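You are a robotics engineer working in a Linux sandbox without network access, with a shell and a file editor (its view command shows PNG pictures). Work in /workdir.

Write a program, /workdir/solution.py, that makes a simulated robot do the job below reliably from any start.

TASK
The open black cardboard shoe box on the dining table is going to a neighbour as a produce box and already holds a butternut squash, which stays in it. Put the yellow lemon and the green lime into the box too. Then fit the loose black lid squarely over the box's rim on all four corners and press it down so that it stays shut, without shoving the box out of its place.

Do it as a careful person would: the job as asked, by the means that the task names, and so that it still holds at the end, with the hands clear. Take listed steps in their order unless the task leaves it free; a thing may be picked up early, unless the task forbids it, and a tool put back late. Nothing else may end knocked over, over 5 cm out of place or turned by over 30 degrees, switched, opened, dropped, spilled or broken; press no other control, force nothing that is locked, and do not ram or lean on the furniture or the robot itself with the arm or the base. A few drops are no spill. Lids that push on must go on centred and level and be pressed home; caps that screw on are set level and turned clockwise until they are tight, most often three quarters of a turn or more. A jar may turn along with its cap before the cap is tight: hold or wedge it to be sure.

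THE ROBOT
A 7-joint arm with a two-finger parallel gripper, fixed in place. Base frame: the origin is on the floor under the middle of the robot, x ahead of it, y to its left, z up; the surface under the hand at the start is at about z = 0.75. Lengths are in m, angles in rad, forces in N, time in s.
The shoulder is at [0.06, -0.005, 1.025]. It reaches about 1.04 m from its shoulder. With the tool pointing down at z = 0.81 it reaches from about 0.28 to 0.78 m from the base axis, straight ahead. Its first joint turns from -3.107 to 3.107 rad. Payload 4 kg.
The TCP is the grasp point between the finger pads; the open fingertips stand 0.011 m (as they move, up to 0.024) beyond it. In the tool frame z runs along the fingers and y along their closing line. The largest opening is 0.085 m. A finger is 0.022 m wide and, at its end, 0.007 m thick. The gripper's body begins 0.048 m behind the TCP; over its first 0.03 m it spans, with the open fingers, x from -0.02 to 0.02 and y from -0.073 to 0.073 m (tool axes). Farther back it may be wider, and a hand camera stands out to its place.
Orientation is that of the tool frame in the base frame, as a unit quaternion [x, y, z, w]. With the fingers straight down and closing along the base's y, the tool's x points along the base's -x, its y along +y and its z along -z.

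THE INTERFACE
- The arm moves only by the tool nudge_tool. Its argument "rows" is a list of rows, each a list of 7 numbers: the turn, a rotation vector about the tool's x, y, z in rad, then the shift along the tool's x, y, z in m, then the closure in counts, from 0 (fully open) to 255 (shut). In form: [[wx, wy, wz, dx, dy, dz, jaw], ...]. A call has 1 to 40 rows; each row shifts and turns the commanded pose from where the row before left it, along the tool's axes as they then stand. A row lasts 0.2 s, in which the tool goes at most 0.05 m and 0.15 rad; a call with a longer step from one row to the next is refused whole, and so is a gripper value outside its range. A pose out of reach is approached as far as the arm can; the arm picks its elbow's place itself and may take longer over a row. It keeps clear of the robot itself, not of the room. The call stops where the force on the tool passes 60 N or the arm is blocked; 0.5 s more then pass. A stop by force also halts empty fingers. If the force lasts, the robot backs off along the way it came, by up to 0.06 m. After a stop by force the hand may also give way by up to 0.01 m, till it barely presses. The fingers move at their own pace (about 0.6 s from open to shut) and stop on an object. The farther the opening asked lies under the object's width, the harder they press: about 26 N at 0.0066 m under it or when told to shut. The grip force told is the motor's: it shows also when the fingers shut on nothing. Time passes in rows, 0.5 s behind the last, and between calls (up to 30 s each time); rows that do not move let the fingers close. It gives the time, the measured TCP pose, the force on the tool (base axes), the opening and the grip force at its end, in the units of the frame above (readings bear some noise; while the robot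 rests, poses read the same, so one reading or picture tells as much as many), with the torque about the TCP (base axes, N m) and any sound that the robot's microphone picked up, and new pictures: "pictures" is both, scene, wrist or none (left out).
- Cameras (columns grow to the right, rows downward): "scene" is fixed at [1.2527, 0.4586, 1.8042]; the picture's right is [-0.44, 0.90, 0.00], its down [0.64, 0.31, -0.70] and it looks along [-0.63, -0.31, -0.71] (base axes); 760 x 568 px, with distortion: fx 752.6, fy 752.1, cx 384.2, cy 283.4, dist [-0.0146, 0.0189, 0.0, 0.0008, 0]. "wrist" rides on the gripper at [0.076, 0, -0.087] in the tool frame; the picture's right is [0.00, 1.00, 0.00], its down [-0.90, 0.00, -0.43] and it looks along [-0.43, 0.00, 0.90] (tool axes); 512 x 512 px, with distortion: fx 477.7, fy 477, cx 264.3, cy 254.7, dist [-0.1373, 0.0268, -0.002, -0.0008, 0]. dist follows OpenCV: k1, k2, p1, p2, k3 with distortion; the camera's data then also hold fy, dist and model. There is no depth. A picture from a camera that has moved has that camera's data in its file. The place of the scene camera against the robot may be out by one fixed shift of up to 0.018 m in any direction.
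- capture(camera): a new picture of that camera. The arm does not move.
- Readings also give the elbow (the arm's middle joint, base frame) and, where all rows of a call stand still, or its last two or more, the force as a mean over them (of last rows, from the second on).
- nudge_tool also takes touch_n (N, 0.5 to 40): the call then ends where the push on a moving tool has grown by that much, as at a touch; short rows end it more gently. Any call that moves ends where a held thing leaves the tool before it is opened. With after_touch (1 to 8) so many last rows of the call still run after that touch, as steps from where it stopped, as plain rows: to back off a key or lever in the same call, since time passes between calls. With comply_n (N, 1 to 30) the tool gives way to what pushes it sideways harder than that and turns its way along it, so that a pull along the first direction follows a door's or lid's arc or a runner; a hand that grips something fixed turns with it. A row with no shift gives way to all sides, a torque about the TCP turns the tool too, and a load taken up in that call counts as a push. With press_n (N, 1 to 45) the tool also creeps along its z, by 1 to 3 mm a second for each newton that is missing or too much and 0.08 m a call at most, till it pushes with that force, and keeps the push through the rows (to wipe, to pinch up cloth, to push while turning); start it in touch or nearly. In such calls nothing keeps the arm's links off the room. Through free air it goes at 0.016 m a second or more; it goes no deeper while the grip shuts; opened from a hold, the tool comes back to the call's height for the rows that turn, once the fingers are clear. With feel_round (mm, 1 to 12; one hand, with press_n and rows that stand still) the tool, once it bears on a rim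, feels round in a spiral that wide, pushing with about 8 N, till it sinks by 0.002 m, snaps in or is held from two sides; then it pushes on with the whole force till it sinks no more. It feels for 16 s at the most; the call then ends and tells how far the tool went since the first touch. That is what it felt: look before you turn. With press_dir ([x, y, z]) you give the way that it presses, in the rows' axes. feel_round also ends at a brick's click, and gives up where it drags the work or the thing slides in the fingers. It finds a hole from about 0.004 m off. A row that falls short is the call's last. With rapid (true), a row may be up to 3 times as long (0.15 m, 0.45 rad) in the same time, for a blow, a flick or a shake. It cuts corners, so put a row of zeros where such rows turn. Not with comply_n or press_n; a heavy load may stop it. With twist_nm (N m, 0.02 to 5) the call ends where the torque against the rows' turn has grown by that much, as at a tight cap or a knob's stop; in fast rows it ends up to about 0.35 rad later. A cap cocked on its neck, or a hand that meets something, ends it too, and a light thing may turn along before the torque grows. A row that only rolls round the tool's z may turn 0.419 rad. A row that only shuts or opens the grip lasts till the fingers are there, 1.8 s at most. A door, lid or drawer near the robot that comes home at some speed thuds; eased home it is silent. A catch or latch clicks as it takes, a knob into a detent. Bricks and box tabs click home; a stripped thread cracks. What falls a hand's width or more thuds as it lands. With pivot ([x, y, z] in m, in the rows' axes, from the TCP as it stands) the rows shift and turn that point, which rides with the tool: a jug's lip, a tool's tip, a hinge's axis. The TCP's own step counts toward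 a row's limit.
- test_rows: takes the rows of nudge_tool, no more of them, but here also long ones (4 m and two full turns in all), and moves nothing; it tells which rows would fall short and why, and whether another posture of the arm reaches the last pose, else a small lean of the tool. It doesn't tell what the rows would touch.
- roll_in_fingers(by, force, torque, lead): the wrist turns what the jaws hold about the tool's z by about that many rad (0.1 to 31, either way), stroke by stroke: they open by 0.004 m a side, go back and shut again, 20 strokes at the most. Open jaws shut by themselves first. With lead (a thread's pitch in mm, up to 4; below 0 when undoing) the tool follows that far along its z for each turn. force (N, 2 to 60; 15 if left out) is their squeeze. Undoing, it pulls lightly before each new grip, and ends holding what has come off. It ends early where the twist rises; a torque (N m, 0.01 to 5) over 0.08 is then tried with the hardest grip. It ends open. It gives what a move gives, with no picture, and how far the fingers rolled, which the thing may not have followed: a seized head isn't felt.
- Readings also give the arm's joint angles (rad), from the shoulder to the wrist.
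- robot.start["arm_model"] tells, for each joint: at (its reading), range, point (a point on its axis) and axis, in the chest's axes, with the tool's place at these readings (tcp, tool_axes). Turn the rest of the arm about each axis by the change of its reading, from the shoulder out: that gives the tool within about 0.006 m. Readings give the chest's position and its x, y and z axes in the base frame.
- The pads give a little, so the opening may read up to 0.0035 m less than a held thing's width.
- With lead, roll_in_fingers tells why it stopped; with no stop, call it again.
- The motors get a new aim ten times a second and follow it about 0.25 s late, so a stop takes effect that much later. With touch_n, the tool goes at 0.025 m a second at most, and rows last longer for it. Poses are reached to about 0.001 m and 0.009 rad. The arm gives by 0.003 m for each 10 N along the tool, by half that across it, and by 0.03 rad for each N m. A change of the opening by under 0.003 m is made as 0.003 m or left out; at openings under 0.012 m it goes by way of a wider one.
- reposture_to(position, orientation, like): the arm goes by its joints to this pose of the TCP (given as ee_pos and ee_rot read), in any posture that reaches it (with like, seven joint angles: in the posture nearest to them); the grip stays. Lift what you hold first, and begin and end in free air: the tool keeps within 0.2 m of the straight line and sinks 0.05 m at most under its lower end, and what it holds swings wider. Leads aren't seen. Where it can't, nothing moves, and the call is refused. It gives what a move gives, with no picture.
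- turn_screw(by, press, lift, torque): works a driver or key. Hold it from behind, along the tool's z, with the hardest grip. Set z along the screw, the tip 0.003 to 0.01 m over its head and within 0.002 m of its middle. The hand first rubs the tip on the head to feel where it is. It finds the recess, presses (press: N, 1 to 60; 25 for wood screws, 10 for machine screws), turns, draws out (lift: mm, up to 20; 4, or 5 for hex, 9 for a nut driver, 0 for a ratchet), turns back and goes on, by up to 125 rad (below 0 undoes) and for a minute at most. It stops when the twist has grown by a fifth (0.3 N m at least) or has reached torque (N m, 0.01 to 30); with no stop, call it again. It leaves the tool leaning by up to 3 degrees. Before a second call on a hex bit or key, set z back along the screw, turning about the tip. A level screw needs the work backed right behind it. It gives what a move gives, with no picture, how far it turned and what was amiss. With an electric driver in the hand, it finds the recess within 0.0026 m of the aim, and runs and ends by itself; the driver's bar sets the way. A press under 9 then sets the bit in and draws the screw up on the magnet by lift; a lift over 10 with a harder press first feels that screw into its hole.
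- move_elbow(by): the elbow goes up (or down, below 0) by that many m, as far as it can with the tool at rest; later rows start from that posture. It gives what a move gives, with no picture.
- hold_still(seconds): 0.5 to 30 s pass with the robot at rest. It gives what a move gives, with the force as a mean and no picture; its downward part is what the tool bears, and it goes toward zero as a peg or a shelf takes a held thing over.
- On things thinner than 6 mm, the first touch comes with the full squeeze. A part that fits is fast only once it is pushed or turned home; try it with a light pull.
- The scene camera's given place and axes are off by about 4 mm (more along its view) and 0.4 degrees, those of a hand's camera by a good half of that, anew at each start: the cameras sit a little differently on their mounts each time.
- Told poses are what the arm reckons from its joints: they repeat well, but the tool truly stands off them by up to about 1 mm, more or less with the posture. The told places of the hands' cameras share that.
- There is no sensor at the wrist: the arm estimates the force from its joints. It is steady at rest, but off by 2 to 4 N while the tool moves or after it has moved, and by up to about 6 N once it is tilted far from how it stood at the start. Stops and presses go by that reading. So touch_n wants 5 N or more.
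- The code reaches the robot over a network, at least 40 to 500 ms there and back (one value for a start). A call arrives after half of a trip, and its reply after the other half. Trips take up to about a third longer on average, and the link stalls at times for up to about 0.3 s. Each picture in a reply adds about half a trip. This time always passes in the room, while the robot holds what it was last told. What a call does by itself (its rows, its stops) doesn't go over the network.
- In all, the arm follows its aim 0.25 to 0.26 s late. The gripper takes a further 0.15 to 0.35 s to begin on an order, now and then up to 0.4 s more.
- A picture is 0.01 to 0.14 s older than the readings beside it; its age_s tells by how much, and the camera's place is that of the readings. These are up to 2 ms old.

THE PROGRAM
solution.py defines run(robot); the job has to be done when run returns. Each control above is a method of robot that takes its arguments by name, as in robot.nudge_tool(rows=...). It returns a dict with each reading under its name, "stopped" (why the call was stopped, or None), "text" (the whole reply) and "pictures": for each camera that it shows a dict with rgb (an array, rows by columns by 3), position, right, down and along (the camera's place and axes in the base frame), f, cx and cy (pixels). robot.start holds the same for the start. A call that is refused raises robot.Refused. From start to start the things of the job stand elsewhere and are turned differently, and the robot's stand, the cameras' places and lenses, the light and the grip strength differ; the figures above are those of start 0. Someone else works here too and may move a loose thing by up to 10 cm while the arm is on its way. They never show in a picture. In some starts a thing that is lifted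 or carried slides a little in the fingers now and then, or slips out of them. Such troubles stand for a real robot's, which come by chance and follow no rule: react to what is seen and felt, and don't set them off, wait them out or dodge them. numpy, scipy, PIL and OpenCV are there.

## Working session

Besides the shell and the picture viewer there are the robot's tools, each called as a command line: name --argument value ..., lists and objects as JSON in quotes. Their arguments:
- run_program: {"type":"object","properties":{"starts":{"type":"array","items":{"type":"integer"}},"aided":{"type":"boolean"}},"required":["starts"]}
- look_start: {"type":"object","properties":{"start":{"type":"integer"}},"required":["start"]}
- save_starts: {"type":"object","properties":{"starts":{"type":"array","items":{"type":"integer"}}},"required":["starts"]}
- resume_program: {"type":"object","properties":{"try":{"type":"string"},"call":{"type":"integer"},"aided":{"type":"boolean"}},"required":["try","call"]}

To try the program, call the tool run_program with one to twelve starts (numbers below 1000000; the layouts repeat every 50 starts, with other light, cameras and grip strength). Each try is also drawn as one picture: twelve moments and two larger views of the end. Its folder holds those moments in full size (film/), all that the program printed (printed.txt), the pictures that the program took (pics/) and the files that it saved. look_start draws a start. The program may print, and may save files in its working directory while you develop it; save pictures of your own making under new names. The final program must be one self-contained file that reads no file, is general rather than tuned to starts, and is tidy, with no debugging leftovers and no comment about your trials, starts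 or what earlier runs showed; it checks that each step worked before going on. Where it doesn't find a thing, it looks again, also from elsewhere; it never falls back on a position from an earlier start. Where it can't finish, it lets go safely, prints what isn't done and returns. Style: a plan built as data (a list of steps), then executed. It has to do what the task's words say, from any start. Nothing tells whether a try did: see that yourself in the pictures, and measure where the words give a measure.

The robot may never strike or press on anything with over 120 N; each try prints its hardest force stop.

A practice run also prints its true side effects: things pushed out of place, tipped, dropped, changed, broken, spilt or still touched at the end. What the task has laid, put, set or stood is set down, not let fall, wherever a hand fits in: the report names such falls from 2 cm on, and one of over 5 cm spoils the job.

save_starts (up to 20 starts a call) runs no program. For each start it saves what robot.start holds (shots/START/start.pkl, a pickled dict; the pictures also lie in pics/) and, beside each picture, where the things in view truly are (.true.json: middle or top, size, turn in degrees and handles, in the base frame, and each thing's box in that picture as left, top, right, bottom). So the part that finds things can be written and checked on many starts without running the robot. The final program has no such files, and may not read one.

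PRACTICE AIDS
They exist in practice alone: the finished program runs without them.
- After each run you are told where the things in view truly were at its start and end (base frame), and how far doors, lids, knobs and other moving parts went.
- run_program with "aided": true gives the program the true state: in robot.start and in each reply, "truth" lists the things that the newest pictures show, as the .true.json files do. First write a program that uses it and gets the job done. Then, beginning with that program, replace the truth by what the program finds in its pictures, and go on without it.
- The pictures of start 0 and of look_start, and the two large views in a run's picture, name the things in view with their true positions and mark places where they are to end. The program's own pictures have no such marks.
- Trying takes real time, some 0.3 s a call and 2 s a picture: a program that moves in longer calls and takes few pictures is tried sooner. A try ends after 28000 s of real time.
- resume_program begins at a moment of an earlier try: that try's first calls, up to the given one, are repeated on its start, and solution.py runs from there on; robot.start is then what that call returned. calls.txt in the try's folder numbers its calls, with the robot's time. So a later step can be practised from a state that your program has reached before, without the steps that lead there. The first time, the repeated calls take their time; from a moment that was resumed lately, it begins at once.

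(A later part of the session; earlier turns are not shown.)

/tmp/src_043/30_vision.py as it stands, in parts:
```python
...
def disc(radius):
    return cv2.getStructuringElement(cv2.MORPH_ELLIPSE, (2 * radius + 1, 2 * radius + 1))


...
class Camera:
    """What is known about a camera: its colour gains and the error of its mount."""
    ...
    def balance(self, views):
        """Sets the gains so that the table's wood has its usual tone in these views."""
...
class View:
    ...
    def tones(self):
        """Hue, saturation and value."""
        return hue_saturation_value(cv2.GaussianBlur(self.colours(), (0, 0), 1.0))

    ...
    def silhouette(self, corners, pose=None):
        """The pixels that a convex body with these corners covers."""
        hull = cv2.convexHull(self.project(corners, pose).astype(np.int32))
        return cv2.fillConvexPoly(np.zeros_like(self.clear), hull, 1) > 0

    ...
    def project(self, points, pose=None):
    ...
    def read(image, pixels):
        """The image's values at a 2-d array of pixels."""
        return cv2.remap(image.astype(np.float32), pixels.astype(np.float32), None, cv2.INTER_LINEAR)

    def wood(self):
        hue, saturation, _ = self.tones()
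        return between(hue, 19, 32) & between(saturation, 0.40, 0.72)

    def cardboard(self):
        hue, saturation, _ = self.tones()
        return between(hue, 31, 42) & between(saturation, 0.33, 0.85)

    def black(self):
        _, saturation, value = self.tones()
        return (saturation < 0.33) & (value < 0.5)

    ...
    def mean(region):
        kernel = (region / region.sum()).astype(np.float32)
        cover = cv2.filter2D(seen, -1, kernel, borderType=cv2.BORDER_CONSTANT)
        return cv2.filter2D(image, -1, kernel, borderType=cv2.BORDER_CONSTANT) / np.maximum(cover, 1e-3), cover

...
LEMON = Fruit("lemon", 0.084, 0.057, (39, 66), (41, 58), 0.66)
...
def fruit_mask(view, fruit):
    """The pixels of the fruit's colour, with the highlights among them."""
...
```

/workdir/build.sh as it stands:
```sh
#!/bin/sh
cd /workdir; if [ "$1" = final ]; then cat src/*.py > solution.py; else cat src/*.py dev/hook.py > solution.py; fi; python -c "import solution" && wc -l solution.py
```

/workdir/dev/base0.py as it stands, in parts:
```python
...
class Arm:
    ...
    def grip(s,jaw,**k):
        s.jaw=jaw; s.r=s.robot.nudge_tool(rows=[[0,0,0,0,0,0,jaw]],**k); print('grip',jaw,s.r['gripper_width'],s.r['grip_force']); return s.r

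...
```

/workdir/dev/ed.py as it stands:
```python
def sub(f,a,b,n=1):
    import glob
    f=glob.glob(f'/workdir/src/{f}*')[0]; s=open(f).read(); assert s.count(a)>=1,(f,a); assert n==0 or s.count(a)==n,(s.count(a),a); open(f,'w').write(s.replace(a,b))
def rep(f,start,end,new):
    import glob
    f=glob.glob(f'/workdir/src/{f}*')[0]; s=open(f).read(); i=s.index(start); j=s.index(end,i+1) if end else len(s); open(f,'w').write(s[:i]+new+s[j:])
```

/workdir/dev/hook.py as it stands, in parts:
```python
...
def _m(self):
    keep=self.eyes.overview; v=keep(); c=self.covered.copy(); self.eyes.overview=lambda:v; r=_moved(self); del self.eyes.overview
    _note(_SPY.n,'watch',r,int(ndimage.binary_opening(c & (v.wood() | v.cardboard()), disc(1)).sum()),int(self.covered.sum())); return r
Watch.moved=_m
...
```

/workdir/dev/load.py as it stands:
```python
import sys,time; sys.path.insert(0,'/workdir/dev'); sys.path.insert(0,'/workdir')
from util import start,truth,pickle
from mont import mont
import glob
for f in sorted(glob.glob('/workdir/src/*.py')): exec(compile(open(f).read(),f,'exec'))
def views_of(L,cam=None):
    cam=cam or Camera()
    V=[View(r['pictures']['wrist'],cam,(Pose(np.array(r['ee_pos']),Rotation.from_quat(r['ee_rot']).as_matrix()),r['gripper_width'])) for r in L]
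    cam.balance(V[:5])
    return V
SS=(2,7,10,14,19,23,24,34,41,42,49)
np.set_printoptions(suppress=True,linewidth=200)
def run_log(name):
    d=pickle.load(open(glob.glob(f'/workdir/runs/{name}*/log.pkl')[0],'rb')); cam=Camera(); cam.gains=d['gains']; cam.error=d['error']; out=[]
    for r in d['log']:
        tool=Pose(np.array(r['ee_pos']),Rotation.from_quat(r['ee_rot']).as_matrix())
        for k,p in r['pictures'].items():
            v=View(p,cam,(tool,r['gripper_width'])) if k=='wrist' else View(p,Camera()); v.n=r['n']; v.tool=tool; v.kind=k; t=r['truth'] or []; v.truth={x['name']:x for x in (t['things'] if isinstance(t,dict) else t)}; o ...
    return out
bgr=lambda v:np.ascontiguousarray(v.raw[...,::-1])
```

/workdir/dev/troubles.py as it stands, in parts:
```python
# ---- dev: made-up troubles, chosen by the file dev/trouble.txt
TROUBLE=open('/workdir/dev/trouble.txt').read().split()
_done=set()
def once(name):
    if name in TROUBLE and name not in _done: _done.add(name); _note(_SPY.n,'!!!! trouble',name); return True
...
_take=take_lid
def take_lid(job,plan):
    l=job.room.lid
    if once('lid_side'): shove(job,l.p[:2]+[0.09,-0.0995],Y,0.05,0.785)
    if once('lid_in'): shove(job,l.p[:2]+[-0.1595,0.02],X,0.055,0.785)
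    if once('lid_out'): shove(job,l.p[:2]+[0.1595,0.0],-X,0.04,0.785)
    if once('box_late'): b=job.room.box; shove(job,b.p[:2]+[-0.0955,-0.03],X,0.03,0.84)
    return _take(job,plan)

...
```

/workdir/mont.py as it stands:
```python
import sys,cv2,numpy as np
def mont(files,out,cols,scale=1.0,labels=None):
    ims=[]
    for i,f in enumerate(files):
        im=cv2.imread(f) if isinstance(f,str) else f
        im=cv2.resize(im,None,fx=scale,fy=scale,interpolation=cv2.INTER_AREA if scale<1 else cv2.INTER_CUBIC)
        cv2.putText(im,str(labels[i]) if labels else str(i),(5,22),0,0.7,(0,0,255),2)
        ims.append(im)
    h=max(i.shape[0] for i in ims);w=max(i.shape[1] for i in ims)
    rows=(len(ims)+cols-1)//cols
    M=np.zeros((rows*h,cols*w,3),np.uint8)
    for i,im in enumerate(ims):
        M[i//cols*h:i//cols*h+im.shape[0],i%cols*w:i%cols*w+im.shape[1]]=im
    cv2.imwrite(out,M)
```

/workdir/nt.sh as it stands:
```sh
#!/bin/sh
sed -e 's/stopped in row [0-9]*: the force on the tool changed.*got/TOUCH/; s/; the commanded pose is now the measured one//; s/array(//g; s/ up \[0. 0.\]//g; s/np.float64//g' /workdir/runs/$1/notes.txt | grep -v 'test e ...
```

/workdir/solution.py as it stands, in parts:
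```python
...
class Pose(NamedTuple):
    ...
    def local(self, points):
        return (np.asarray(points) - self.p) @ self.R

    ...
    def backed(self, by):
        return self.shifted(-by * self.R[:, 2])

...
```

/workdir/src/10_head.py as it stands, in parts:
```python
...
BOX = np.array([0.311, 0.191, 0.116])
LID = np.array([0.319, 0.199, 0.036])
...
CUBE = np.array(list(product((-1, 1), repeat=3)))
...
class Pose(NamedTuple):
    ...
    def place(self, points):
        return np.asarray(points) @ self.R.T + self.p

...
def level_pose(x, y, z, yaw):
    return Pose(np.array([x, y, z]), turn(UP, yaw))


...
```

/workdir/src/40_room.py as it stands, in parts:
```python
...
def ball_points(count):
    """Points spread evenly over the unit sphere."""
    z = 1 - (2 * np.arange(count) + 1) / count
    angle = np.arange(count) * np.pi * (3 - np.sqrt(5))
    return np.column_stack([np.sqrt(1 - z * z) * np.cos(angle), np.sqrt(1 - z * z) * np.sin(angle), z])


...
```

run_program --starts '[38,3,7,12,19,27,33,44]' --aided true

```text
start 38: the program ran to its end; ended at 598 s after 321 calls; force stops 0; side effects: none; picture: runs/051_start38/film.png
truly, at the start (base frame, m): lemon middle [0.841, -0.104, 0.778], turned 14.0 degrees; shoe box middle [0.55, 0.16, 0.808], turned -90.0 degrees; lime middle [0.729, 0.171, 0.773], turned -125.0 degrees; box lid middle [0.45, 0.49, 0.768], turned 180.0 degrees; butternut squash middle [0.585, 0.158, 0.804], turned -90.0 degrees
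truly, at the end (base frame, m): shoe box middle [0.551, 0.159, 0.808], turned -90.0 degrees; box lid middle [0.551, 0.159, 0.852], turned -90.0 degrees
truly, parts that move: dial turns from 0 (shut) to 355 (open) degrees: 0 at the start, 0 to 0 on the way, 0 at the end
lay the lid on the box: the lid is no longer where it was
lay the lid on the box: the box is no longer where it was
The lemon and the lime are in the box, and its lid is shut.

start 3: the program ran to its end; ended at 523 s after 256 calls; force stops 0; side effects: shoe box/cap on the floor; shoe box/cap was dropped, not set down; picture: runs/051_start3/film.png
truly, at the start (base frame, m): lemon middle [0.855, -0.11, 0.778], turned 114.0 degrees; shoe box middle [0.55, 0.11, 0.808], turned -90.0 degrees; lime middle [0.684, -0.017, 0.773], turned 92.0 degrees; napkin middle [0.57, -0.171, 0.752], its own corners [[0.68, -0.079, 0.751], [0.673, -0.078, 0.752], [0.675, -0.086, 0.753], [0.677, -0.089, 0.754]], 26% lying open
truly, at the end (base frame, m): lemon middle [0.497, 0.056, 0.784], turned 159.0 degrees; shoe box middle [0.55, 0.11, 0.808], turned -90.0 degrees; lime middle [0.496, 0.181, 0.777], turned 98.0 degrees; butternut squash middle [0.585, 0.108, 0.804], turned -90.0 degrees; hen shaker middle [0.75, 0.22, 0.784], turned -80.0 degrees
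truly, parts that move: dial turns from 0 (shut) to 355 (open) degrees: 0 at the start, 0 to 0 on the way, 0 at the end
lay the lid on the box: what the fingers held has slipped out
lay the lid on the box: the lid is not to be seen on the table
lay the lid on the box: the place is out of reach
lay the lid on the box: the place is out of reach
Not done: lay the lid on the box; fit the lid over all four corners; press the lid shut

start 7: the program ran to its end; ended at 421 s after 246 calls; force stops 1, the hardest at 63 N; side effects: shoe box/cap is still touched; picture: runs/051_start7/film.png
truly, at the start (base frame, m): lemon middle [0.829, -0.093, 0.778], turned -85.0 degrees; shoe box middle [0.5, 0.16, 0.808], turned -90.0 degrees; lime middle [0.821, 0.291, 0.773], turned -108.0 degrees
truly, at the end (base frame, m): lemon middle [0.446, 0.095, 0.782], turned 22.0 degrees; shoe box middle [0.5, 0.16, 0.808], turned -90.0 degrees; lime middle [0.449, 0.232, 0.777], turned 40.0 degrees; box lid middle [0.209, 0.19, 0.764], turned -100.0 degrees; napkin middle [0.52, -0.121, 0.752], its own corners [[0.63, -0.029, 0.751], [0.623, -0.028, 0.752], [0.625, -0.036, 0.753], [0.627, -0.039, 0.754]], 26% lying open; butternut squash middle [0.535, 0.158, 0.804], turned -90.0 degrees
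truly, parts that move: dial turns from 0 (shut) to 355 (open) degrees: 0 at the start, 0 to 0 on the way, 0 at the end
lay the lid on the box: what the fingers held has slipped out
lay the lid on the box: the place is out of reach
lay the lid on the box: the place is out of reach
lay the lid on the box: the arm was stopped (stopped in row 1: the force on the tool passed its limit at 63 N (the readings are from after the stop); the commanded pose is now the measured one)
Not done: lay the lid on the box; fit the lid over all four corners; press the lid shut

start 12: the program ran to its end; ended at 359 s after 233 calls; force stops 0; side effects: none; picture: runs/051_start12/film.png
truly, at the start (base frame, m): lemon middle [0.737, -0.021, 0.778], turned -110.0 degrees; shoe box middle [0.55, 0.06, 0.808], turned -90.0 degrees; lime middle [0.843, -0.134, 0.773], turned 61.0 degrees; butternut squash middle [0.585, 0.058, 0.804], turned -90.0 degrees
truly, at the end (base frame, m): shoe box middle [0.551, 0.06, 0.808], turned -90.0 degrees; box lid middle [0.551, 0.06, 0.852], turned -90.0 degrees
truly, parts that move: dial turns from 0 (shut) to 355 (open) degrees: 0 at the start, 0 to 0 on the way, 0 at the end
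The lemon and the lime are in the box, and its lid is shut.

start 19: the program ran to its end; ended at 491 s after 302 calls; force stops 0; side effects: none; picture: runs/051_start19/film.png
truly, at the start (base frame, m): lemon middle [0.879, -0.043, 0.778], turned 23.0 degrees; shoe box middle [0.6, 0.16, 0.808], turned -90.0 degrees; lime middle [0.744, 0.09, 0.773], turned 8.0 degrees; butternut squash middle [0.635, 0.158, 0.804], turned -90.0 degrees
truly, at the end (base frame, m): shoe box middle [0.631, 0.164, 0.808], turned -87.0 degrees; box lid middle [0.631, 0.164, 0.852], turned -87.0 degrees
truly, parts that move: dial turns from 0 (shut) to 355 (open) degrees: 0 at the start, 0 to 0 on the way, 0 at the end
put the lemon into the box: the lemon is no longer where it was
lay the lid on the box: the box is no longer where it was
The lemon and the lime are in the box, and its lid is shut.

start 27: the program ran to its end; ended at 425 s after 245 calls; force stops 0; side effects: none; picture: runs/051_start27/film.png
truly, at the start (base frame, m): lemon middle [0.834, -0.101, 0.778], turned 40.0 degrees; shoe box middle [0.5, 0.11, 0.808], turned -90.0 degrees; lime middle [0.672, 0.114, 0.773], turned 116.0 degrees; box lid middle [0.4, 0.44, 0.768], turned 180.0 degrees; butternut squash middle [0.535, 0.108, 0.804], turned -90.0 degrees
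truly, at the end (base frame, m): shoe box middle [0.501, 0.11, 0.808], turned -90.0 degrees; box lid middle [0.501, 0.109, 0.853], turned -90.0 degrees
truly, parts that move: dial turns from 0 (shut) to 355 (open) degrees: 0 at the start, 0 to 0 on the way, 0 at the end
lay the lid on the box: the lid is no longer where it was
The lemon and the lime are in the box, and its lid is shut.

start 33: the program ran to its end; ended at 427 s after 237 calls; force stops 0; side effects: none; picture: runs/051_start33/film.png
truly, at the start (base frame, m): lemon middle [0.835, -0.061, 0.778], turned -92.0 degrees; shoe box middle [0.5, 0.11, 0.808], turned -90.0 degrees; lime middle [0.659, 0.043, 0.773], turned 86.0 degrees; napkin middle [0.52, -0.171, 0.752], its own corners [[0.63, -0.079, 0.751], [0.623, -0.078, 0.752], [0.625, -0.085, 0.753], [0.627, -0.089, 0.754]], 26% lying open; butternut squash middle [0.535, 0.109, 0.804], turned -90.0 degrees
truly, at the end (base frame, m): shoe box middle [0.501, 0.11, 0.808], turned -90.0 degrees; box lid middle [0.501, 0.11, 0.852], turned -90.0 degrees
truly, parts that move: dial turns from 0 (shut) to 355 (open) degrees: 0 at the start, 0 to 0 on the way, 0 at the end
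lay the lid on the box: the lid is no longer where it was
The lemon and the lime are in the box, and its lid is shut.

start 44: the program ran to its end; ended at 403 s after 239 calls; force stops 0; side effects: shoe box/cap on the floor; shoe box/cap was dropped, not set down; picture: runs/051_start44/film.png
truly, at the start (base frame, m): lemon middle [0.834, -0.133, 0.778], turned -166.0 degrees; shoe box middle [0.55, 0.11, 0.808], turned -90.0 degrees; lime middle [0.726, 0.041, 0.773], turned -67.0 degrees; box lid middle [0.45, 0.44, 0.768], turned 180.0 degrees; butternut squash middle [0.585, 0.108, 0.804], turned -90.0 degrees
truly, at the end (base frame, m): shoe box middle [0.55, 0.11, 0.808], turned -90.0 degrees; lime middle [0.498, 0.16, 0.777], turned 152.0 degrees
truly, parts that move: dial turns from 0 (shut) to 355 (open) degrees: 0 at the start, 0 to 0 on the way, 0 at the end
lay the lid on the box: what the fingers held has slipped out
lay the lid on the box: the lid is not to be seen on the table
lay the lid on the box: the lid is not to be seen on the table
lay the lid on the box: the lid is not to be seen on the table
Not done: lay the lid on the box; fit the lid over all four corners; press the lid shut
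```

```bash
cd /workdir; for s in 38 3 7 12 19 44; do echo == $s; ./nt.sh 051_start$s 190 | sed -n '/put the lime into/,$p' | grep -v 'fit_blocks' | sed '/== lay the lid/q' | head -46; done
```

```text
== 38
115 == put the lime into the box True 213
122 plan_lid ((12.2), 1, [1., 0., 0.]), '[0.4488 0.489  0.786 ] yaw 0.0', '[0.5485 0.158  0.866 ] yaw 90.0')
122 !!!! trouble lid_in
139    T box lid [0.506, 0.488, 0.768] 179.0 0
139 watch True 1765 22330
148 plan_lid None
154 nudge_tool 295 [0.504 0.487 0.796] w 0.0853 F [-0.2, -1.0, 3.2] TOUCH []
155 nudge_tool 298 [0.504 0.487 0.795] w 0.0856 F [-4.0, -4.5, 21.3] None []
156 nudge_tool 301 [0.452 0.49  0.794] w 0.0867 F [6.8, -1.5, 19.9] None []
162    T box lid [0.456, 0.493, 0.768] 180.0 0
167 plan_lid ((11.6), 1, [1., 0., 0.]), '[0.4549 0.4917 0.786 ] yaw -0.1', '[0.5483 0.1578 0.866 ] yaw 90.0')
171 watch False 393 23923
174 fit_held_lid (0.63, [-1. , -2.4]))
178 fit_held_lid (0.61, [ 0.4, -1.3]))
183    T box lid [0.457, 0.493, 1.082] 180.0 0
183 fit_held_lid (0.55, [1.9, 0. ]))
193    T box lid [0.555, 0.155, 1.08] -93.0 1
193 fit_held_lid (0.76, [-14.2,  -3. ]))
194 watch True 112 5183
206    T box lid [0.458, 0.487, 1.079] 179.0 1
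206 fit_held_lid (0.56, [-9.2, -3.4]))
221 see_lid_on_box (None, None)
223    T box lid [0.46, 0.492, 0.768] -179.0 0
227 plan_lid ((11.1), 1, [1., 0., 0.]), '[0.4589 0.4904 0.786 ] yaw 0.6', '[0.5482 0.158  0.866 ] yaw 90.0')
232 watch False 118 23594
235 fit_held_lid (0.64, [-1. , -1.9]))
239 fit_held_lid (0.62, [ 0.3, -2.3]))
244    T box lid [0.46, 0.492, 1.082] -179.0 0
244 fit_held_lid (0.52, [ 2.6, -0.6]))
254    T box lid [0.547, 0.16, 1.081] -90.0 0
254 fit_held_lid (0.76, [ 2.9, -1.9]))
255 watch False 70 4998
258    T box lid [0.533, 0.177, 0.95] -90.0 12
258 fit_held_lid (0.65, [ 2.6, -1.8]))
261    T box lid [0.533, 0.176, 0.907] -90.0 12
261 fit_held_lid (0.58, [ 2.9, -1.2]))
282    T box lid [0.55, 0.165, 0.867] -90.0 6
285 see_lid_on_box ('[0.5479 0.1655 0.8859] yaw 90.3 up [-0.1  6.4]', [34., 34., -2., -2.]))
285 == lay the lid on the box True 538
== 3
115 == put the lime into the box True 226
115 !!!! trouble wide
wide views 5
136 plan_lid ((12.7), 1, [1., 0., 0.]), '[0.4498 0.4418 0.786 ] yaw -0.1', '[0.5491 0.11   0.866 ] yaw 89.9')
142 watch False 0 29657
145 fit_held_lid (0.62, [-2.1,  2.1]))
149 fit_held_lid (0.64, [-1.4,  1. ]))
153 !!!! trouble tip_lift
154 nudge_tool 312 [0.301 0.533 1.082] w 0.0396 F [-0.1, -0.5, -0.7] None ['heard: thud, thud']
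155 tipped: opening 0.0
165 see_lid_on_box (None, None)
200 see_lid_on_box (None, None)
227 plan_lid None
255 plan_lid None
256 == lay the lid on the box False 523
== 7
121 == put the lime into the box True 202
128 plan_lid ((17.1), 1, [1., 0., 0.]), '[0.3984 0.4906 0.786 ] yaw -0.1', '[0.4981 0.1599 0.866 ] yaw 90.0')
133 watch False 0 22524
136 fit_held_lid (0.64, [-1.1,  0.3]))
140 fit_held_lid (0.65, [-1. , -2.4]))
145    T box lid [0.399, 0.487, 1.069] 179.0 5
145 fit_held_lid (0.64, [-5.1, -9.9]))
154 !!!! trouble tip_box
156 tipped: opening 0.0
157    T box lid [0.224, 0.203, 0.764] -100.0 177
165 reposture_to REFUSED it found no way there; nothing moved [-0.61  0.05 -0.35  1.52  2.56 -1.39 -2.09] [-1.36 -0.2  -1.08  1.28  2.53 -1.46 -2.2 ] [0.47 0.06 1.19] [0.48 0.12 1.3 ]
167 reposture_to REFUSED it found no way there; nothing moved [-0.87 -0.07 -0.62  1.4   2.56 -1.42 -2.15] [-1.36 -0.2  -1.08  1.28  2.53 -1.46 -2.2 ] [0.47 0.08 1.27] [0.48 0.12 1.3 ]
169 reposture_to REFUSED it found no way there; nothing moved [-1.08 -0.13 -0.83  1.34  2.56 -1.43 -2.19] [-1.36 -0.2  -1.08  1.28  2.53 -1.46 -2.2 ] [0.47 0.1  1.29] [0.48 0.12 1.3 ]
172 see_lid_on_box (None, None)
188    T box lid [0.22, 0.2, 0.764] -100.0 177
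191 plan_lid None
207    T box lid [0.216, 0.197, 0.764] -100.0 177
209 plan_lid None
225    T box lid [0.212, 0.193, 0.764] -100.0 177
228 plan_lid ((34.2), -1, [ 1., -0.,  0.]), '[0.2113 0.1936 0.786 ] yaw 79.9', '[0.499  0.1599 0.866 ] yaw 90.0')
235    T box lid [0.209, 0.191, 0.764] -100.0 177
235 watch False 5 16683
241 nudge_tool 416 [ 0.262 -0.016  0.785] w 0.0853 F [4.4, 0.6, 2.3] stopped in row 1: the force on the tool passed its limit at 63 N (the readings are from after the stop) []
246 == lay the lid on the box False 421
== 12
113 == put the lime into the box True 181
113 !!!! trouble wide
wide views 5
131 plan_lid ((14.0), 1, [1., 0., 0.]), '[0.4488 0.3908 0.786 ] yaw -0.0', '[0.5496 0.0609 0.866 ] yaw 90.1')
136 watch False 0 8569
139 fit_held_lid (0.66, [-1.9, -3.2]))
143 fit_held_lid (0.64, [ 0. , -1.2]))
148    T box lid [0.45, 0.39, 1.082] 180.0 0
148 fit_held_lid (0.59, [ 0.2, -0.5]))
158    T box lid [0.553, 0.06, 1.08] -91.0 1
158 fit_held_lid (0.77, [-7.7, -0.3]))
159 watch False 0 6645
161 !!!! trouble tip_over
163 tipped: opening 0.0373
164    T box lid [0.533, 0.079, 0.926] -88.0 15
165 fit_held_lid (0.78, [  1.5, -23.7]))
168    T box lid [0.536, 0.083, 0.949] -89.0 11
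168 fit_held_lid (0.8, [  1.6, -22.6]))
171    T box lid [0.536, 0.083, 0.905] -89.0 11
171 fit_held_lid (0.69, [  1.9, -22.8]))
192    T box lid [0.55, 0.067, 0.867] -90.0 6
195 see_lid_on_box ('[0.5508 0.0703 0.8869] yaw 90.4 up [-0.   6.5]', [35., 35., -1., -1.]))
195 == lay the lid on the box True 303
== 19
128 == put the lime into the box True 212
135 plan_lid ((9.7), 1, [1., 0., 0.]), '[0.5012 0.491  0.786 ] yaw 0.0', '[0.6009 0.1604 0.866 ] yaw 90.0')
135 !!!! trouble box_late
152    T lemon [0.58, 0.092, 0.782] 48.0 25
152    T shoe box [0.631, 0.164, 0.808] -88.0 0
152    T lime [0.57, 0.204, 0.777] 10.0 0
152 watch False 0 12123
155 fit_held_lid (0.63, [-2.1, -0.4]))
159 fit_held_lid (0.64, [-1.2, -0.9]))
164    T box lid [0.5, 0.49, 1.081] 180.0 0
164 fit_held_lid (0.57, [-0.5,  1.1]))
174    T box lid [0.602, 0.158, 1.081] -90.0 0
174    T butternut squash [0.666, 0.164, 0.804] -88.0 0
174 fit_held_lid (0.76, [-2.4,  0.2]))
175 watch True 2936 6431
187    T box lid [0.5, 0.49, 1.081] 180.0 0
187 fit_held_lid (0.58, [-0.9,  0.4]))
202 see_lid_on_box (None, None)
205    T box lid [0.5, 0.489, 0.768] 180.0 0
210 plan_lid ((9.3), 1, [1., 0., 0.]), '[0.5013 0.4901 0.786 ] yaw -0.3', '[0.6315 0.1644 0.866 ] yaw 92.5')
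214 watch False 0 12110
217 fit_held_lid (0.64, [-1.9, -0.6]))
221 fit_held_lid (0.64, [0.2, 0.1]))
226    T box lid [0.501, 0.489, 1.081] 180.0 0
226 fit_held_lid (0.59, [0.2, 2. ]))
236    T box lid [0.633, 0.164, 1.081] -87.0 0
236 fit_held_lid (0.75, [-1.6,  0.7]))
237 watch False 0 9309
240    T box lid [0.616, 0.18, 0.951] -87.0 12
240 fit_held_lid (0.73, [-1.6,  0.1]))
243    T box lid [0.616, 0.181, 0.908] -87.0 12
243 fit_held_lid (0.68, [-1.1,  0.2]))
264    T box lid [0.63, 0.169, 0.867] -87.0 6
266 see_lid_on_box ('[0.6303 0.1729 0.8846] yaw 93.0 up [-0.2  6.2]', [32., 32., -3., -2.]))
266 == lay the lid on the box True 439
== 44
114 == put the lime into the box True 187
121 plan_lid ((12.7), 1, [1., 0., 0.]), '[0.4497 0.4385 0.786 ] yaw -0.0', '[0.549  0.1078 0.866 ] yaw 89.9')
127 watch False 0 9546
130 fit_held_lid (0.66, [-1.6, -1.7]))
134 fit_held_lid (0.63, [-0.2, -1.8]))
138 !!!! trouble tip_lift
139 nudge_tool 228 [0.301 0.53  1.082] w 0.0396 F [-0.7, 3.2, -1.7] None ['heard: thud, thud']
140 tipped: opening 0.0
151 see_lid_on_box (None, None)
182 see_lid_on_box (None, None)
217 see_lid_on_box (None, None)
239 == lay the lid on the box False 403
```

```bash
cd /workdir && ./nt.sh 051_start19 190 | sed '/== put the lemon/q' | grep -v fit_blocks; grep -h watch runs/04[0-3]*/notes.txt runs/051*/notes.txt | awk '{print $3,$4,$5}' | sort -k2 -n | tail -32 | tr '\n' ';'; cat > /tmp/a.py <<'E'
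exec(open('/workdir/dev/load.py').read())
V=run_log('051_start38')
S=[v for v in V if v.kind=='scene']
print([v.n for v in S])
a=S[0]; b=[v for v in S if v.n==194][0]
cam=Camera(); cam.balance([a]); a.camera=b.camera=cam
bared=a.black()&(b.wood()|b.cardboard()); bared=ndimage.binary_opening(bared,disc(1))
im=bgr(b).copy(); im[bared]=(0,0,255)
cv2.imwrite('/workdir/v/w38.png',np.hstack([bgr(a),im]))
E
python /tmp/a.py
```

```text
3    T lemon [0.879, -0.043, 0.778] 23.0 0
3    T shoe box [0.6, 0.16, 0.808] -90.0 0
3    T lime [0.744, 0.09, 0.773] 8.0 0
10    T butternut squash [0.635, 0.158, 0.804] -90.0 0
12    T box lid [0.5, 0.49, 0.768] 180.0 0
19 == find the box, the squash and the lid True 36
20 watch False 0 9466
29 look_closely ('lemon', '[ 0.8837 -0.0413  0.7785] yaw -156.3')
29 plan_grasp ([ 0.882, -0.042,  0.782]), [ 0.4 ,  0.15, -0.9 ]), [ 0.37, -0.93,  0.01]))
35 watch False 0 9456
42 look_closely ('lemon', '[ 0.8835 -0.0415  0.7785] yaw -156.3')
42 plan_grasp ([ 0.882, -0.042,  0.782]), [ 0.4 ,  0.13, -0.91]), [-0.36,  0.93, -0.02]))
64 plan_set_down ([0.555, 0.105, 0.79 ]), [-0.18, -0.01, -0.98]), 'w', 0.0545, 19.9)
67    T lemon [0.586, 0.105, 0.977] 28.0 35
67 watch False 0 9450
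71 nudge_tool 121 [0.555 0.105 0.79 ] w 0.0545 F [-0.3, -0.3, 1.3] TOUCH []
79    T lemon [0.547, 0.09, 0.782] 45.0 25
81 look_closely ('lemon', '[0.555  0.0954 0.7785] yaw 62.5')
81 == put the lemon into the box True 135
False 29 9414;False 37 5472;False 52 5278;False 52 5309;False 58 8903;False 67 15792;False 70 4998;False 100 5150;True 112 5183;False 118 23594;False 162 22444;False 310 23996;False 393 23923;True 734 7735;True 773 28157;True 785 28152;True 788 28150;True 792 28164;True 897 25640;True 1018 7171;True 1382 9177;True 1539 8974;True 1541 22541;True 1655 3610;True 1765 22330;True 1769 27896;True 1771 6375;True 2215 7269;True 2936 6431;True 3457 5320;True 3668 5139;True 4151 22398;[20, 21, 54, 69, 100, 120, 139, 146, 165, 171, 194, 232, 255]
```

View /workdir/v/w38.png

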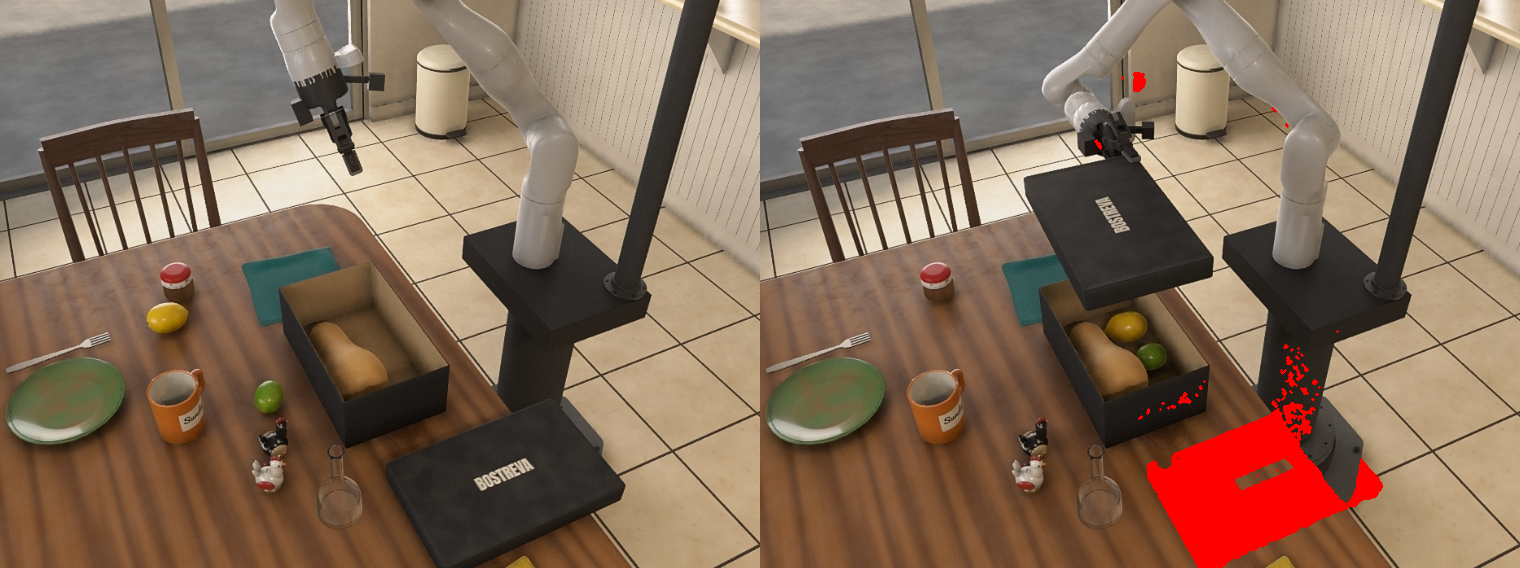

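```bash
cd /workdir && cat > /tmp/a.py <<'E'
exec(open('/workdir/dev/load.py').read())
for name,n,what in (('051_start38',194,'box'),('051_start19',175,'box'),('042_start20',143,'box'),('042_start636',143,'box'),('043_start38',196,'box'),('043_start12',137,'lid'),('043_start27',137,'lid'),('043_start7',147,'lid'),('043_start33',136,'lid'),('051_start38',171,'lid')):
    V=run_log(name); S=[v for v in V if v.kind=='scene']
    a=S[0]; b=[v for v in S if v.n==n][0]
    cam=Camera(); cam.balance([a]); a.camera=b.camera=cam
    T={}
    for v in V[:16]: T={**v.truth,**T}
    t=T['shoe box' if what=='box' else 'box lid']; size=BOX if what=='box' else LID
    P=level_pose(*t['centre'],np.radians(t['yaw'])); ar=a.silhouette(P.place(CUBE*(size/2+0.02)))
    if what=='box':
        t=T['box lid']; ar&=~a.silhouette(level_pose(*t['centre'],np.radians(t['yaw'])).place(CUBE*(LID/2+0.02)))
    bared=ar&a.black()&(b.wood()|b.cardboard()); va,vb=a.tones()[2],b.tones()[2]
    print(name,n,what,[int(ndimage.binary_opening(bared&(vb>k*va),disc(1)).sum()) for k in (0,1.1,1.2,1.3,1.4,1.6)],(ar&a.black()).sum())
V=run_log('051_start19'); S=[v for v in V if v.kind=='wrist' and 29<v.n<50]
print([v.n for v in S]); out=[]
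P=level_pose(0.8837,-0.0413,0.7785,np.radians(-156.3))
for v in S:
    im=bgr(v).copy(); m=fruit_mask(v,LEMON)>0; im[m^ndimage.binary_erosion(m)]=(255,0,0)
    px=v.project(P.place(0.75*LEMON.radii*ball_points(300)))
    for x,y in px: cv2.circle(im,(int(x),int(y)),1,(0,0,255),-1)
    print(v.n,v.read(m,px[None]).mean()); out.append(im)
cv2.imwrite('/workdir/v/l19.png',np.hstack([out[0],out[-2],out[-1]]))
E
python /tmp/a.py
```

```text
051_start38 194 box [186, 0, 0, 0, 0, 0] 5645
051_start19 175 box [2945, 2069, 1977, 1908, 1798, 1613] 9535
042_start20 143 box [1401, 1317, 1292, 1263, 1215, 1071] 10713
042_start636 143 box [3485, 2851, 2689, 2511, 2306, 1697] 9001
043_start38 196 box [1724, 842, 812, 781, 758, 694] 5644
043_start12 137 lid [785, 784, 784, 778, 766, 732] 10223
043_start27 137 lid [889, 825, 820, 815, 813, 800] 26591
043_start7 147 lid [186, 154, 152, 150, 150, 146] 24196
043_start33 136 lid [440, 370, 354, 347, 333, 310] 5927
051_start38 171 lid [564, 107, 106, 102, 97, 77] 24378
[33, 37, 39, 42, 47]
33 0.75506186
37 1.0
39 0.9263477
42 1.0
47 1.0
```

View /workdir/v/l19.png

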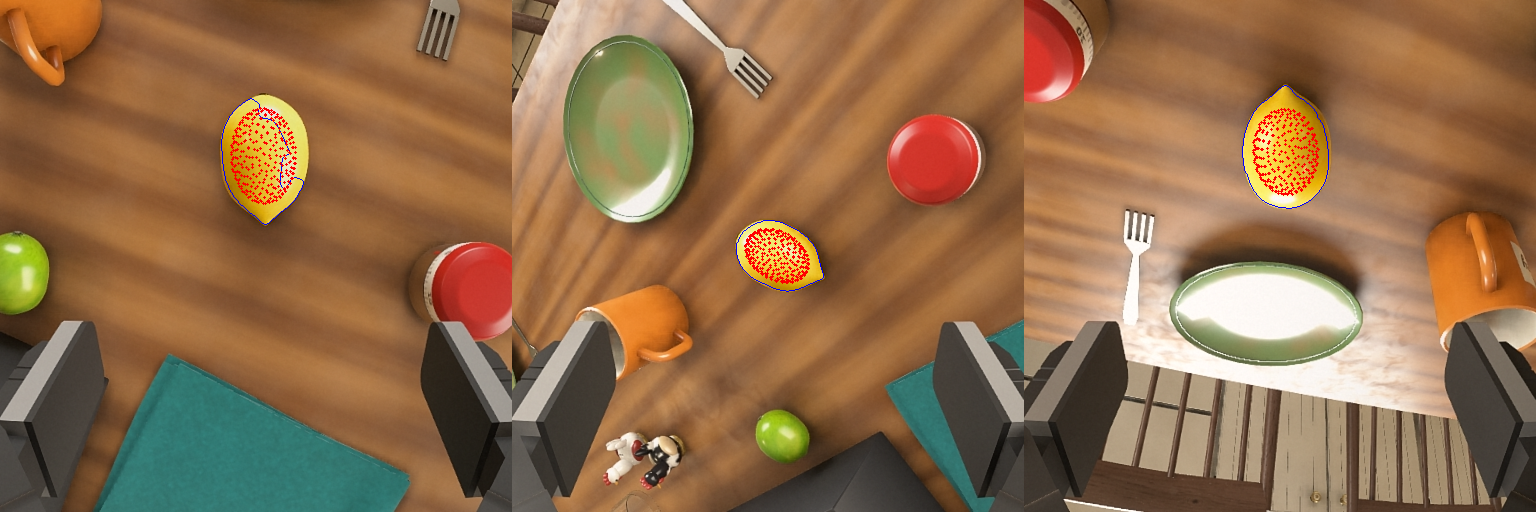

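```bash
cd /workdir && cat > /tmp/a.py <<'E'
exec(open('/workdir/dev/load.py').read())
V=run_log('051_start19'); v=[v for v in V if v.n==33][0]
print(v.camera.gains)
h,s,val=v.tones()
for x in range(270,314,4): print(x,v.raw[150,x],np.round([h[150,x],s[150,x],val[150,x]],2))
S=[v for v in V if v.kind=='wrist' and 20<v.n<43]
out=[]
for v in S:
    im=bgr(v).copy(); m=fruit_mask(v,LEMON)>0; im[m^ndimage.binary_erosion(m)]=(255,0,0)
    c=v.project(np.array([0.879,-0.043,0.778])).astype(int); cv2.circle(im,tuple(c.tolist()),2,(0,0,255),-1)
    out.append(cv2.resize(im[c[1]-70:c[1]+70,c[0]-70:c[0]+70],None,fx=1.5,fy=1.5))
cv2.imwrite('/workdir/v/l19.png',np.hstack(out))
E
python /tmp/a.py
```

```text
[1.         0.99166667 1.0136    ]
270 [233 210  79] [50.2   0.65  0.92]
274 [234 217  92] [52.31  0.6   0.92]
278 [233 221 101] [53.43  0.56  0.92]
282 [233 223 116] [53.87  0.5   0.92]
286 [232 225 123] [54.52  0.46  0.92]
290 [232 224 122] [54.6   0.47  0.91]
294 [233 224 114] [54.36  0.5   0.92]
298 [234 224 107] [54.46  0.54  0.91]
302 [233 223  99] [54.28  0.57  0.91]
306 [233 217  92] [51.23  0.59  0.91]
310 [147  97  51] [30.62  0.67  0.59]
```

View /workdir/v/l19.png

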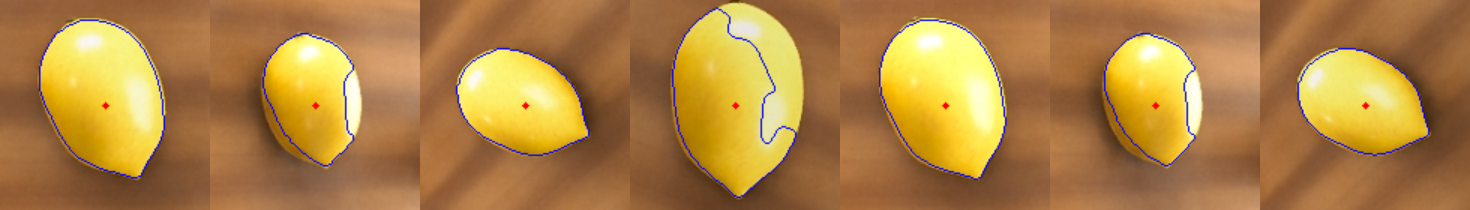

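```bash
cd /workdir && cat > /tmp/ed3.py <<'E'
import sys; sys.path.insert(0,'/workdir/dev')
from ed import sub
sub('30','(near | (value > 0.92))','(near | (value > 0.85))')
sub('40','self.pose = self.covered = None','self.pose = self.covered = self.light = None')
sub('40','self.pose, self.covered = pose, view.black()','self.pose, self.covered, self.light = pose, view.black(), view.tones()[2]')
sub('40','bared = self.covered & (view.wood() | view.cardboard())','bared = self.covered & (view.wood() | view.cardboard()) & (view.tones()[2] > 1.25 * self.light)')
sub('70','''        if lid:
            (lid,), share''','''        if lid and room.edge.local(lid.p)[0] > 0:
            (lid,), share''')
E
python /tmp/ed3.py
python - <<'E'
s=open('/workdir/dev/hook.py').read()
s=s.replace("c & (v.wood() | v.cardboard()),","c & ~self.covered,")
open('/workdir/dev/hook.py','w').write(s)
s=open('/workdir/dev/troubles.py').read()
s=s.replace("    return _take(job,plan)","    return _take(job,plan)")
s+='''
_pl=plan_lid
def plan_lid(arm):
    p=_pl(arm)
    for mm in (9,12,15,18):
        if p and once(f'shallow{mm}'): p=p._replace(grip=p.grip.backed(mm/1000))
    return p
'''
open('/workdir/dev/troubles.py','w').write(s)
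open('/workdir/dev/trouble.txt','w').write('''0.841 -0.104 shallow9
0.855 -0.11 shallow15
0.829 -0.093 shallow9
0.737 -0.021 shallow12
0.879 -0.043 shallow18
0.834 -0.101 shallow12
0.835 -0.061 shallow12
0.834 -0.133 shallow15
''')
E
./build.sh; cat dev/troubles.py >> solution.py; python -c "import solution"
```

```text
1902 solution.py
```

run_program --starts '[38,3,7,12,19,44]' --aided true

```text
start 38: the program ran to its end; ended at 390 s after 220 calls; force stops 0; side effects: none; picture: runs/052_start38/film.png
truly, at the start (base frame, m): lemon middle [0.841, -0.104, 0.778], turned 14.0 degrees; shoe box middle [0.55, 0.16, 0.808], turned -90.0 degrees; lime middle [0.729, 0.171, 0.773], turned -125.0 degrees; box lid middle [0.45, 0.49, 0.768], turned 180.0 degrees; butternut squash middle [0.585, 0.158, 0.804], turned -90.0 degrees
truly, at the end (base frame, m): shoe box middle [0.551, 0.159, 0.808], turned -90.0 degrees; box lid middle [0.551, 0.159, 0.853], turned -90.0 degrees
truly, parts that move: dial turns from 0 (shut) to 355 (open) degrees: 0 at the start, 0 to 0 on the way, 0 at the end
The lemon and the lime are in the box, and its lid is shut.

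start 3: the program ran to its end; ended at 562 s after 299 calls; force stops 0; side effects: none; picture: runs/052_start3/film.png
truly, at the start (base frame, m): lemon middle [0.855, -0.11, 0.778], turned 114.0 degrees; shoe box middle [0.55, 0.11, 0.808], turned -90.0 degrees; lime middle [0.684, -0.017, 0.773], turned 92.0 degrees; napkin middle [0.57, -0.171, 0.752], its own corners [[0.68, -0.079, 0.751], [0.673, -0.078, 0.752], [0.675, -0.086, 0.753], [0.677, -0.089, 0.754]], 26% lying open
truly, at the end (base frame, m): shoe box middle [0.559, 0.105, 0.808], turned -89.0 degrees; box lid middle [0.559, 0.105, 0.852], turned -89.0 degrees
truly, parts that move: dial turns from 0 (shut) to 355 (open) degrees: 0 at the start, 0 to 0 on the way, 0 at the end
The lemon and the lime are in the box, and its lid is shut.

start 7: the program ran to its end; ended at 366 s after 227 calls; force stops 0; side effects: none; picture: runs/052_start7/film.png
truly, at the start (base frame, m): lemon middle [0.829, -0.093, 0.778], turned -85.0 degrees; shoe box middle [0.5, 0.16, 0.808], turned -90.0 degrees; lime middle [0.821, 0.291, 0.773], turned -108.0 degrees
truly, at the end (base frame, m): shoe box middle [0.501, 0.157, 0.808], turned -90.0 degrees; box lid middle [0.501, 0.157, 0.853], turned -90.0 degrees
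truly, parts that move: dial turns from 0 (shut) to 355 (open) degrees: 0 at the start, 0 to 0 on the way, 0 at the end
The lemon and the lime are in the box, and its lid is shut.

start 12: the program ran to its end; ended at 333 s after 217 calls; force stops 0; side effects: none; picture: runs/052_start12/film.png
truly, at the start (base frame, m): lemon middle [0.737, -0.021, 0.778], turned -110.0 degrees; shoe box middle [0.55, 0.06, 0.808], turned -90.0 degrees; lime middle [0.843, -0.134, 0.773], turned 61.0 degrees; butternut squash middle [0.585, 0.058, 0.804], turned -90.0 degrees
truly, at the end (base frame, m): shoe box middle [0.551, 0.059, 0.808], turned -90.0 degrees; box lid middle [0.551, 0.059, 0.853], turned -90.0 degrees
truly, parts that move: dial turns from 0 (shut) to 355 (open) degrees: 0 at the start, 0 to 0 on the way, 0 at the end
The lemon and the lime are in the box, and its lid is shut.

start 19: the program ran to its end; ended at 354 s after 222 calls; force stops 0; side effects: none; picture: runs/052_start19/film.png
truly, at the start (base frame, m): lemon middle [0.879, -0.043, 0.778], turned 23.0 degrees; shoe box middle [0.6, 0.16, 0.808], turned -90.0 degrees; lime middle [0.744, 0.09, 0.773], turned 8.0 degrees; butternut squash middle [0.635, 0.158, 0.804], turned -90.0 degrees
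truly, at the end (base frame, m): shoe box middle [0.601, 0.158, 0.808], turned -90.0 degrees; box lid middle [0.601, 0.158, 0.852], turned -90.0 degrees
truly, parts that move: dial turns from 0 (shut) to 355 (open) degrees: 0 at the start, 0 to 0 on the way, 0 at the end
The lemon and the lime are in the box, and its lid is shut.

start 44: the program ran to its end; ended at 342 s after 218 calls; force stops 0; side effects: none; picture: runs/052_start44/film.png
truly, at the start (base frame, m): lemon middle [0.834, -0.133, 0.778], turned -166.0 degrees; shoe box middle [0.55, 0.11, 0.808], turned -90.0 degrees; lime middle [0.726, 0.041, 0.773], turned -67.0 degrees; box lid middle [0.45, 0.44, 0.768], turned 180.0 degrees; butternut squash middle [0.585, 0.108, 0.804], turned -90.0 degrees
truly, at the end (base frame, m): shoe box middle [0.551, 0.109, 0.808], turned -90.0 degrees; box lid middle [0.551, 0.109, 0.853], turned -90.0 degrees
truly, parts that move: dial turns from 0 (shut) to 355 (open) degrees: 0 at the start, 0 to 0 on the way, 0 at the end
The lemon and the lime are in the box, and its lid is shut.
```

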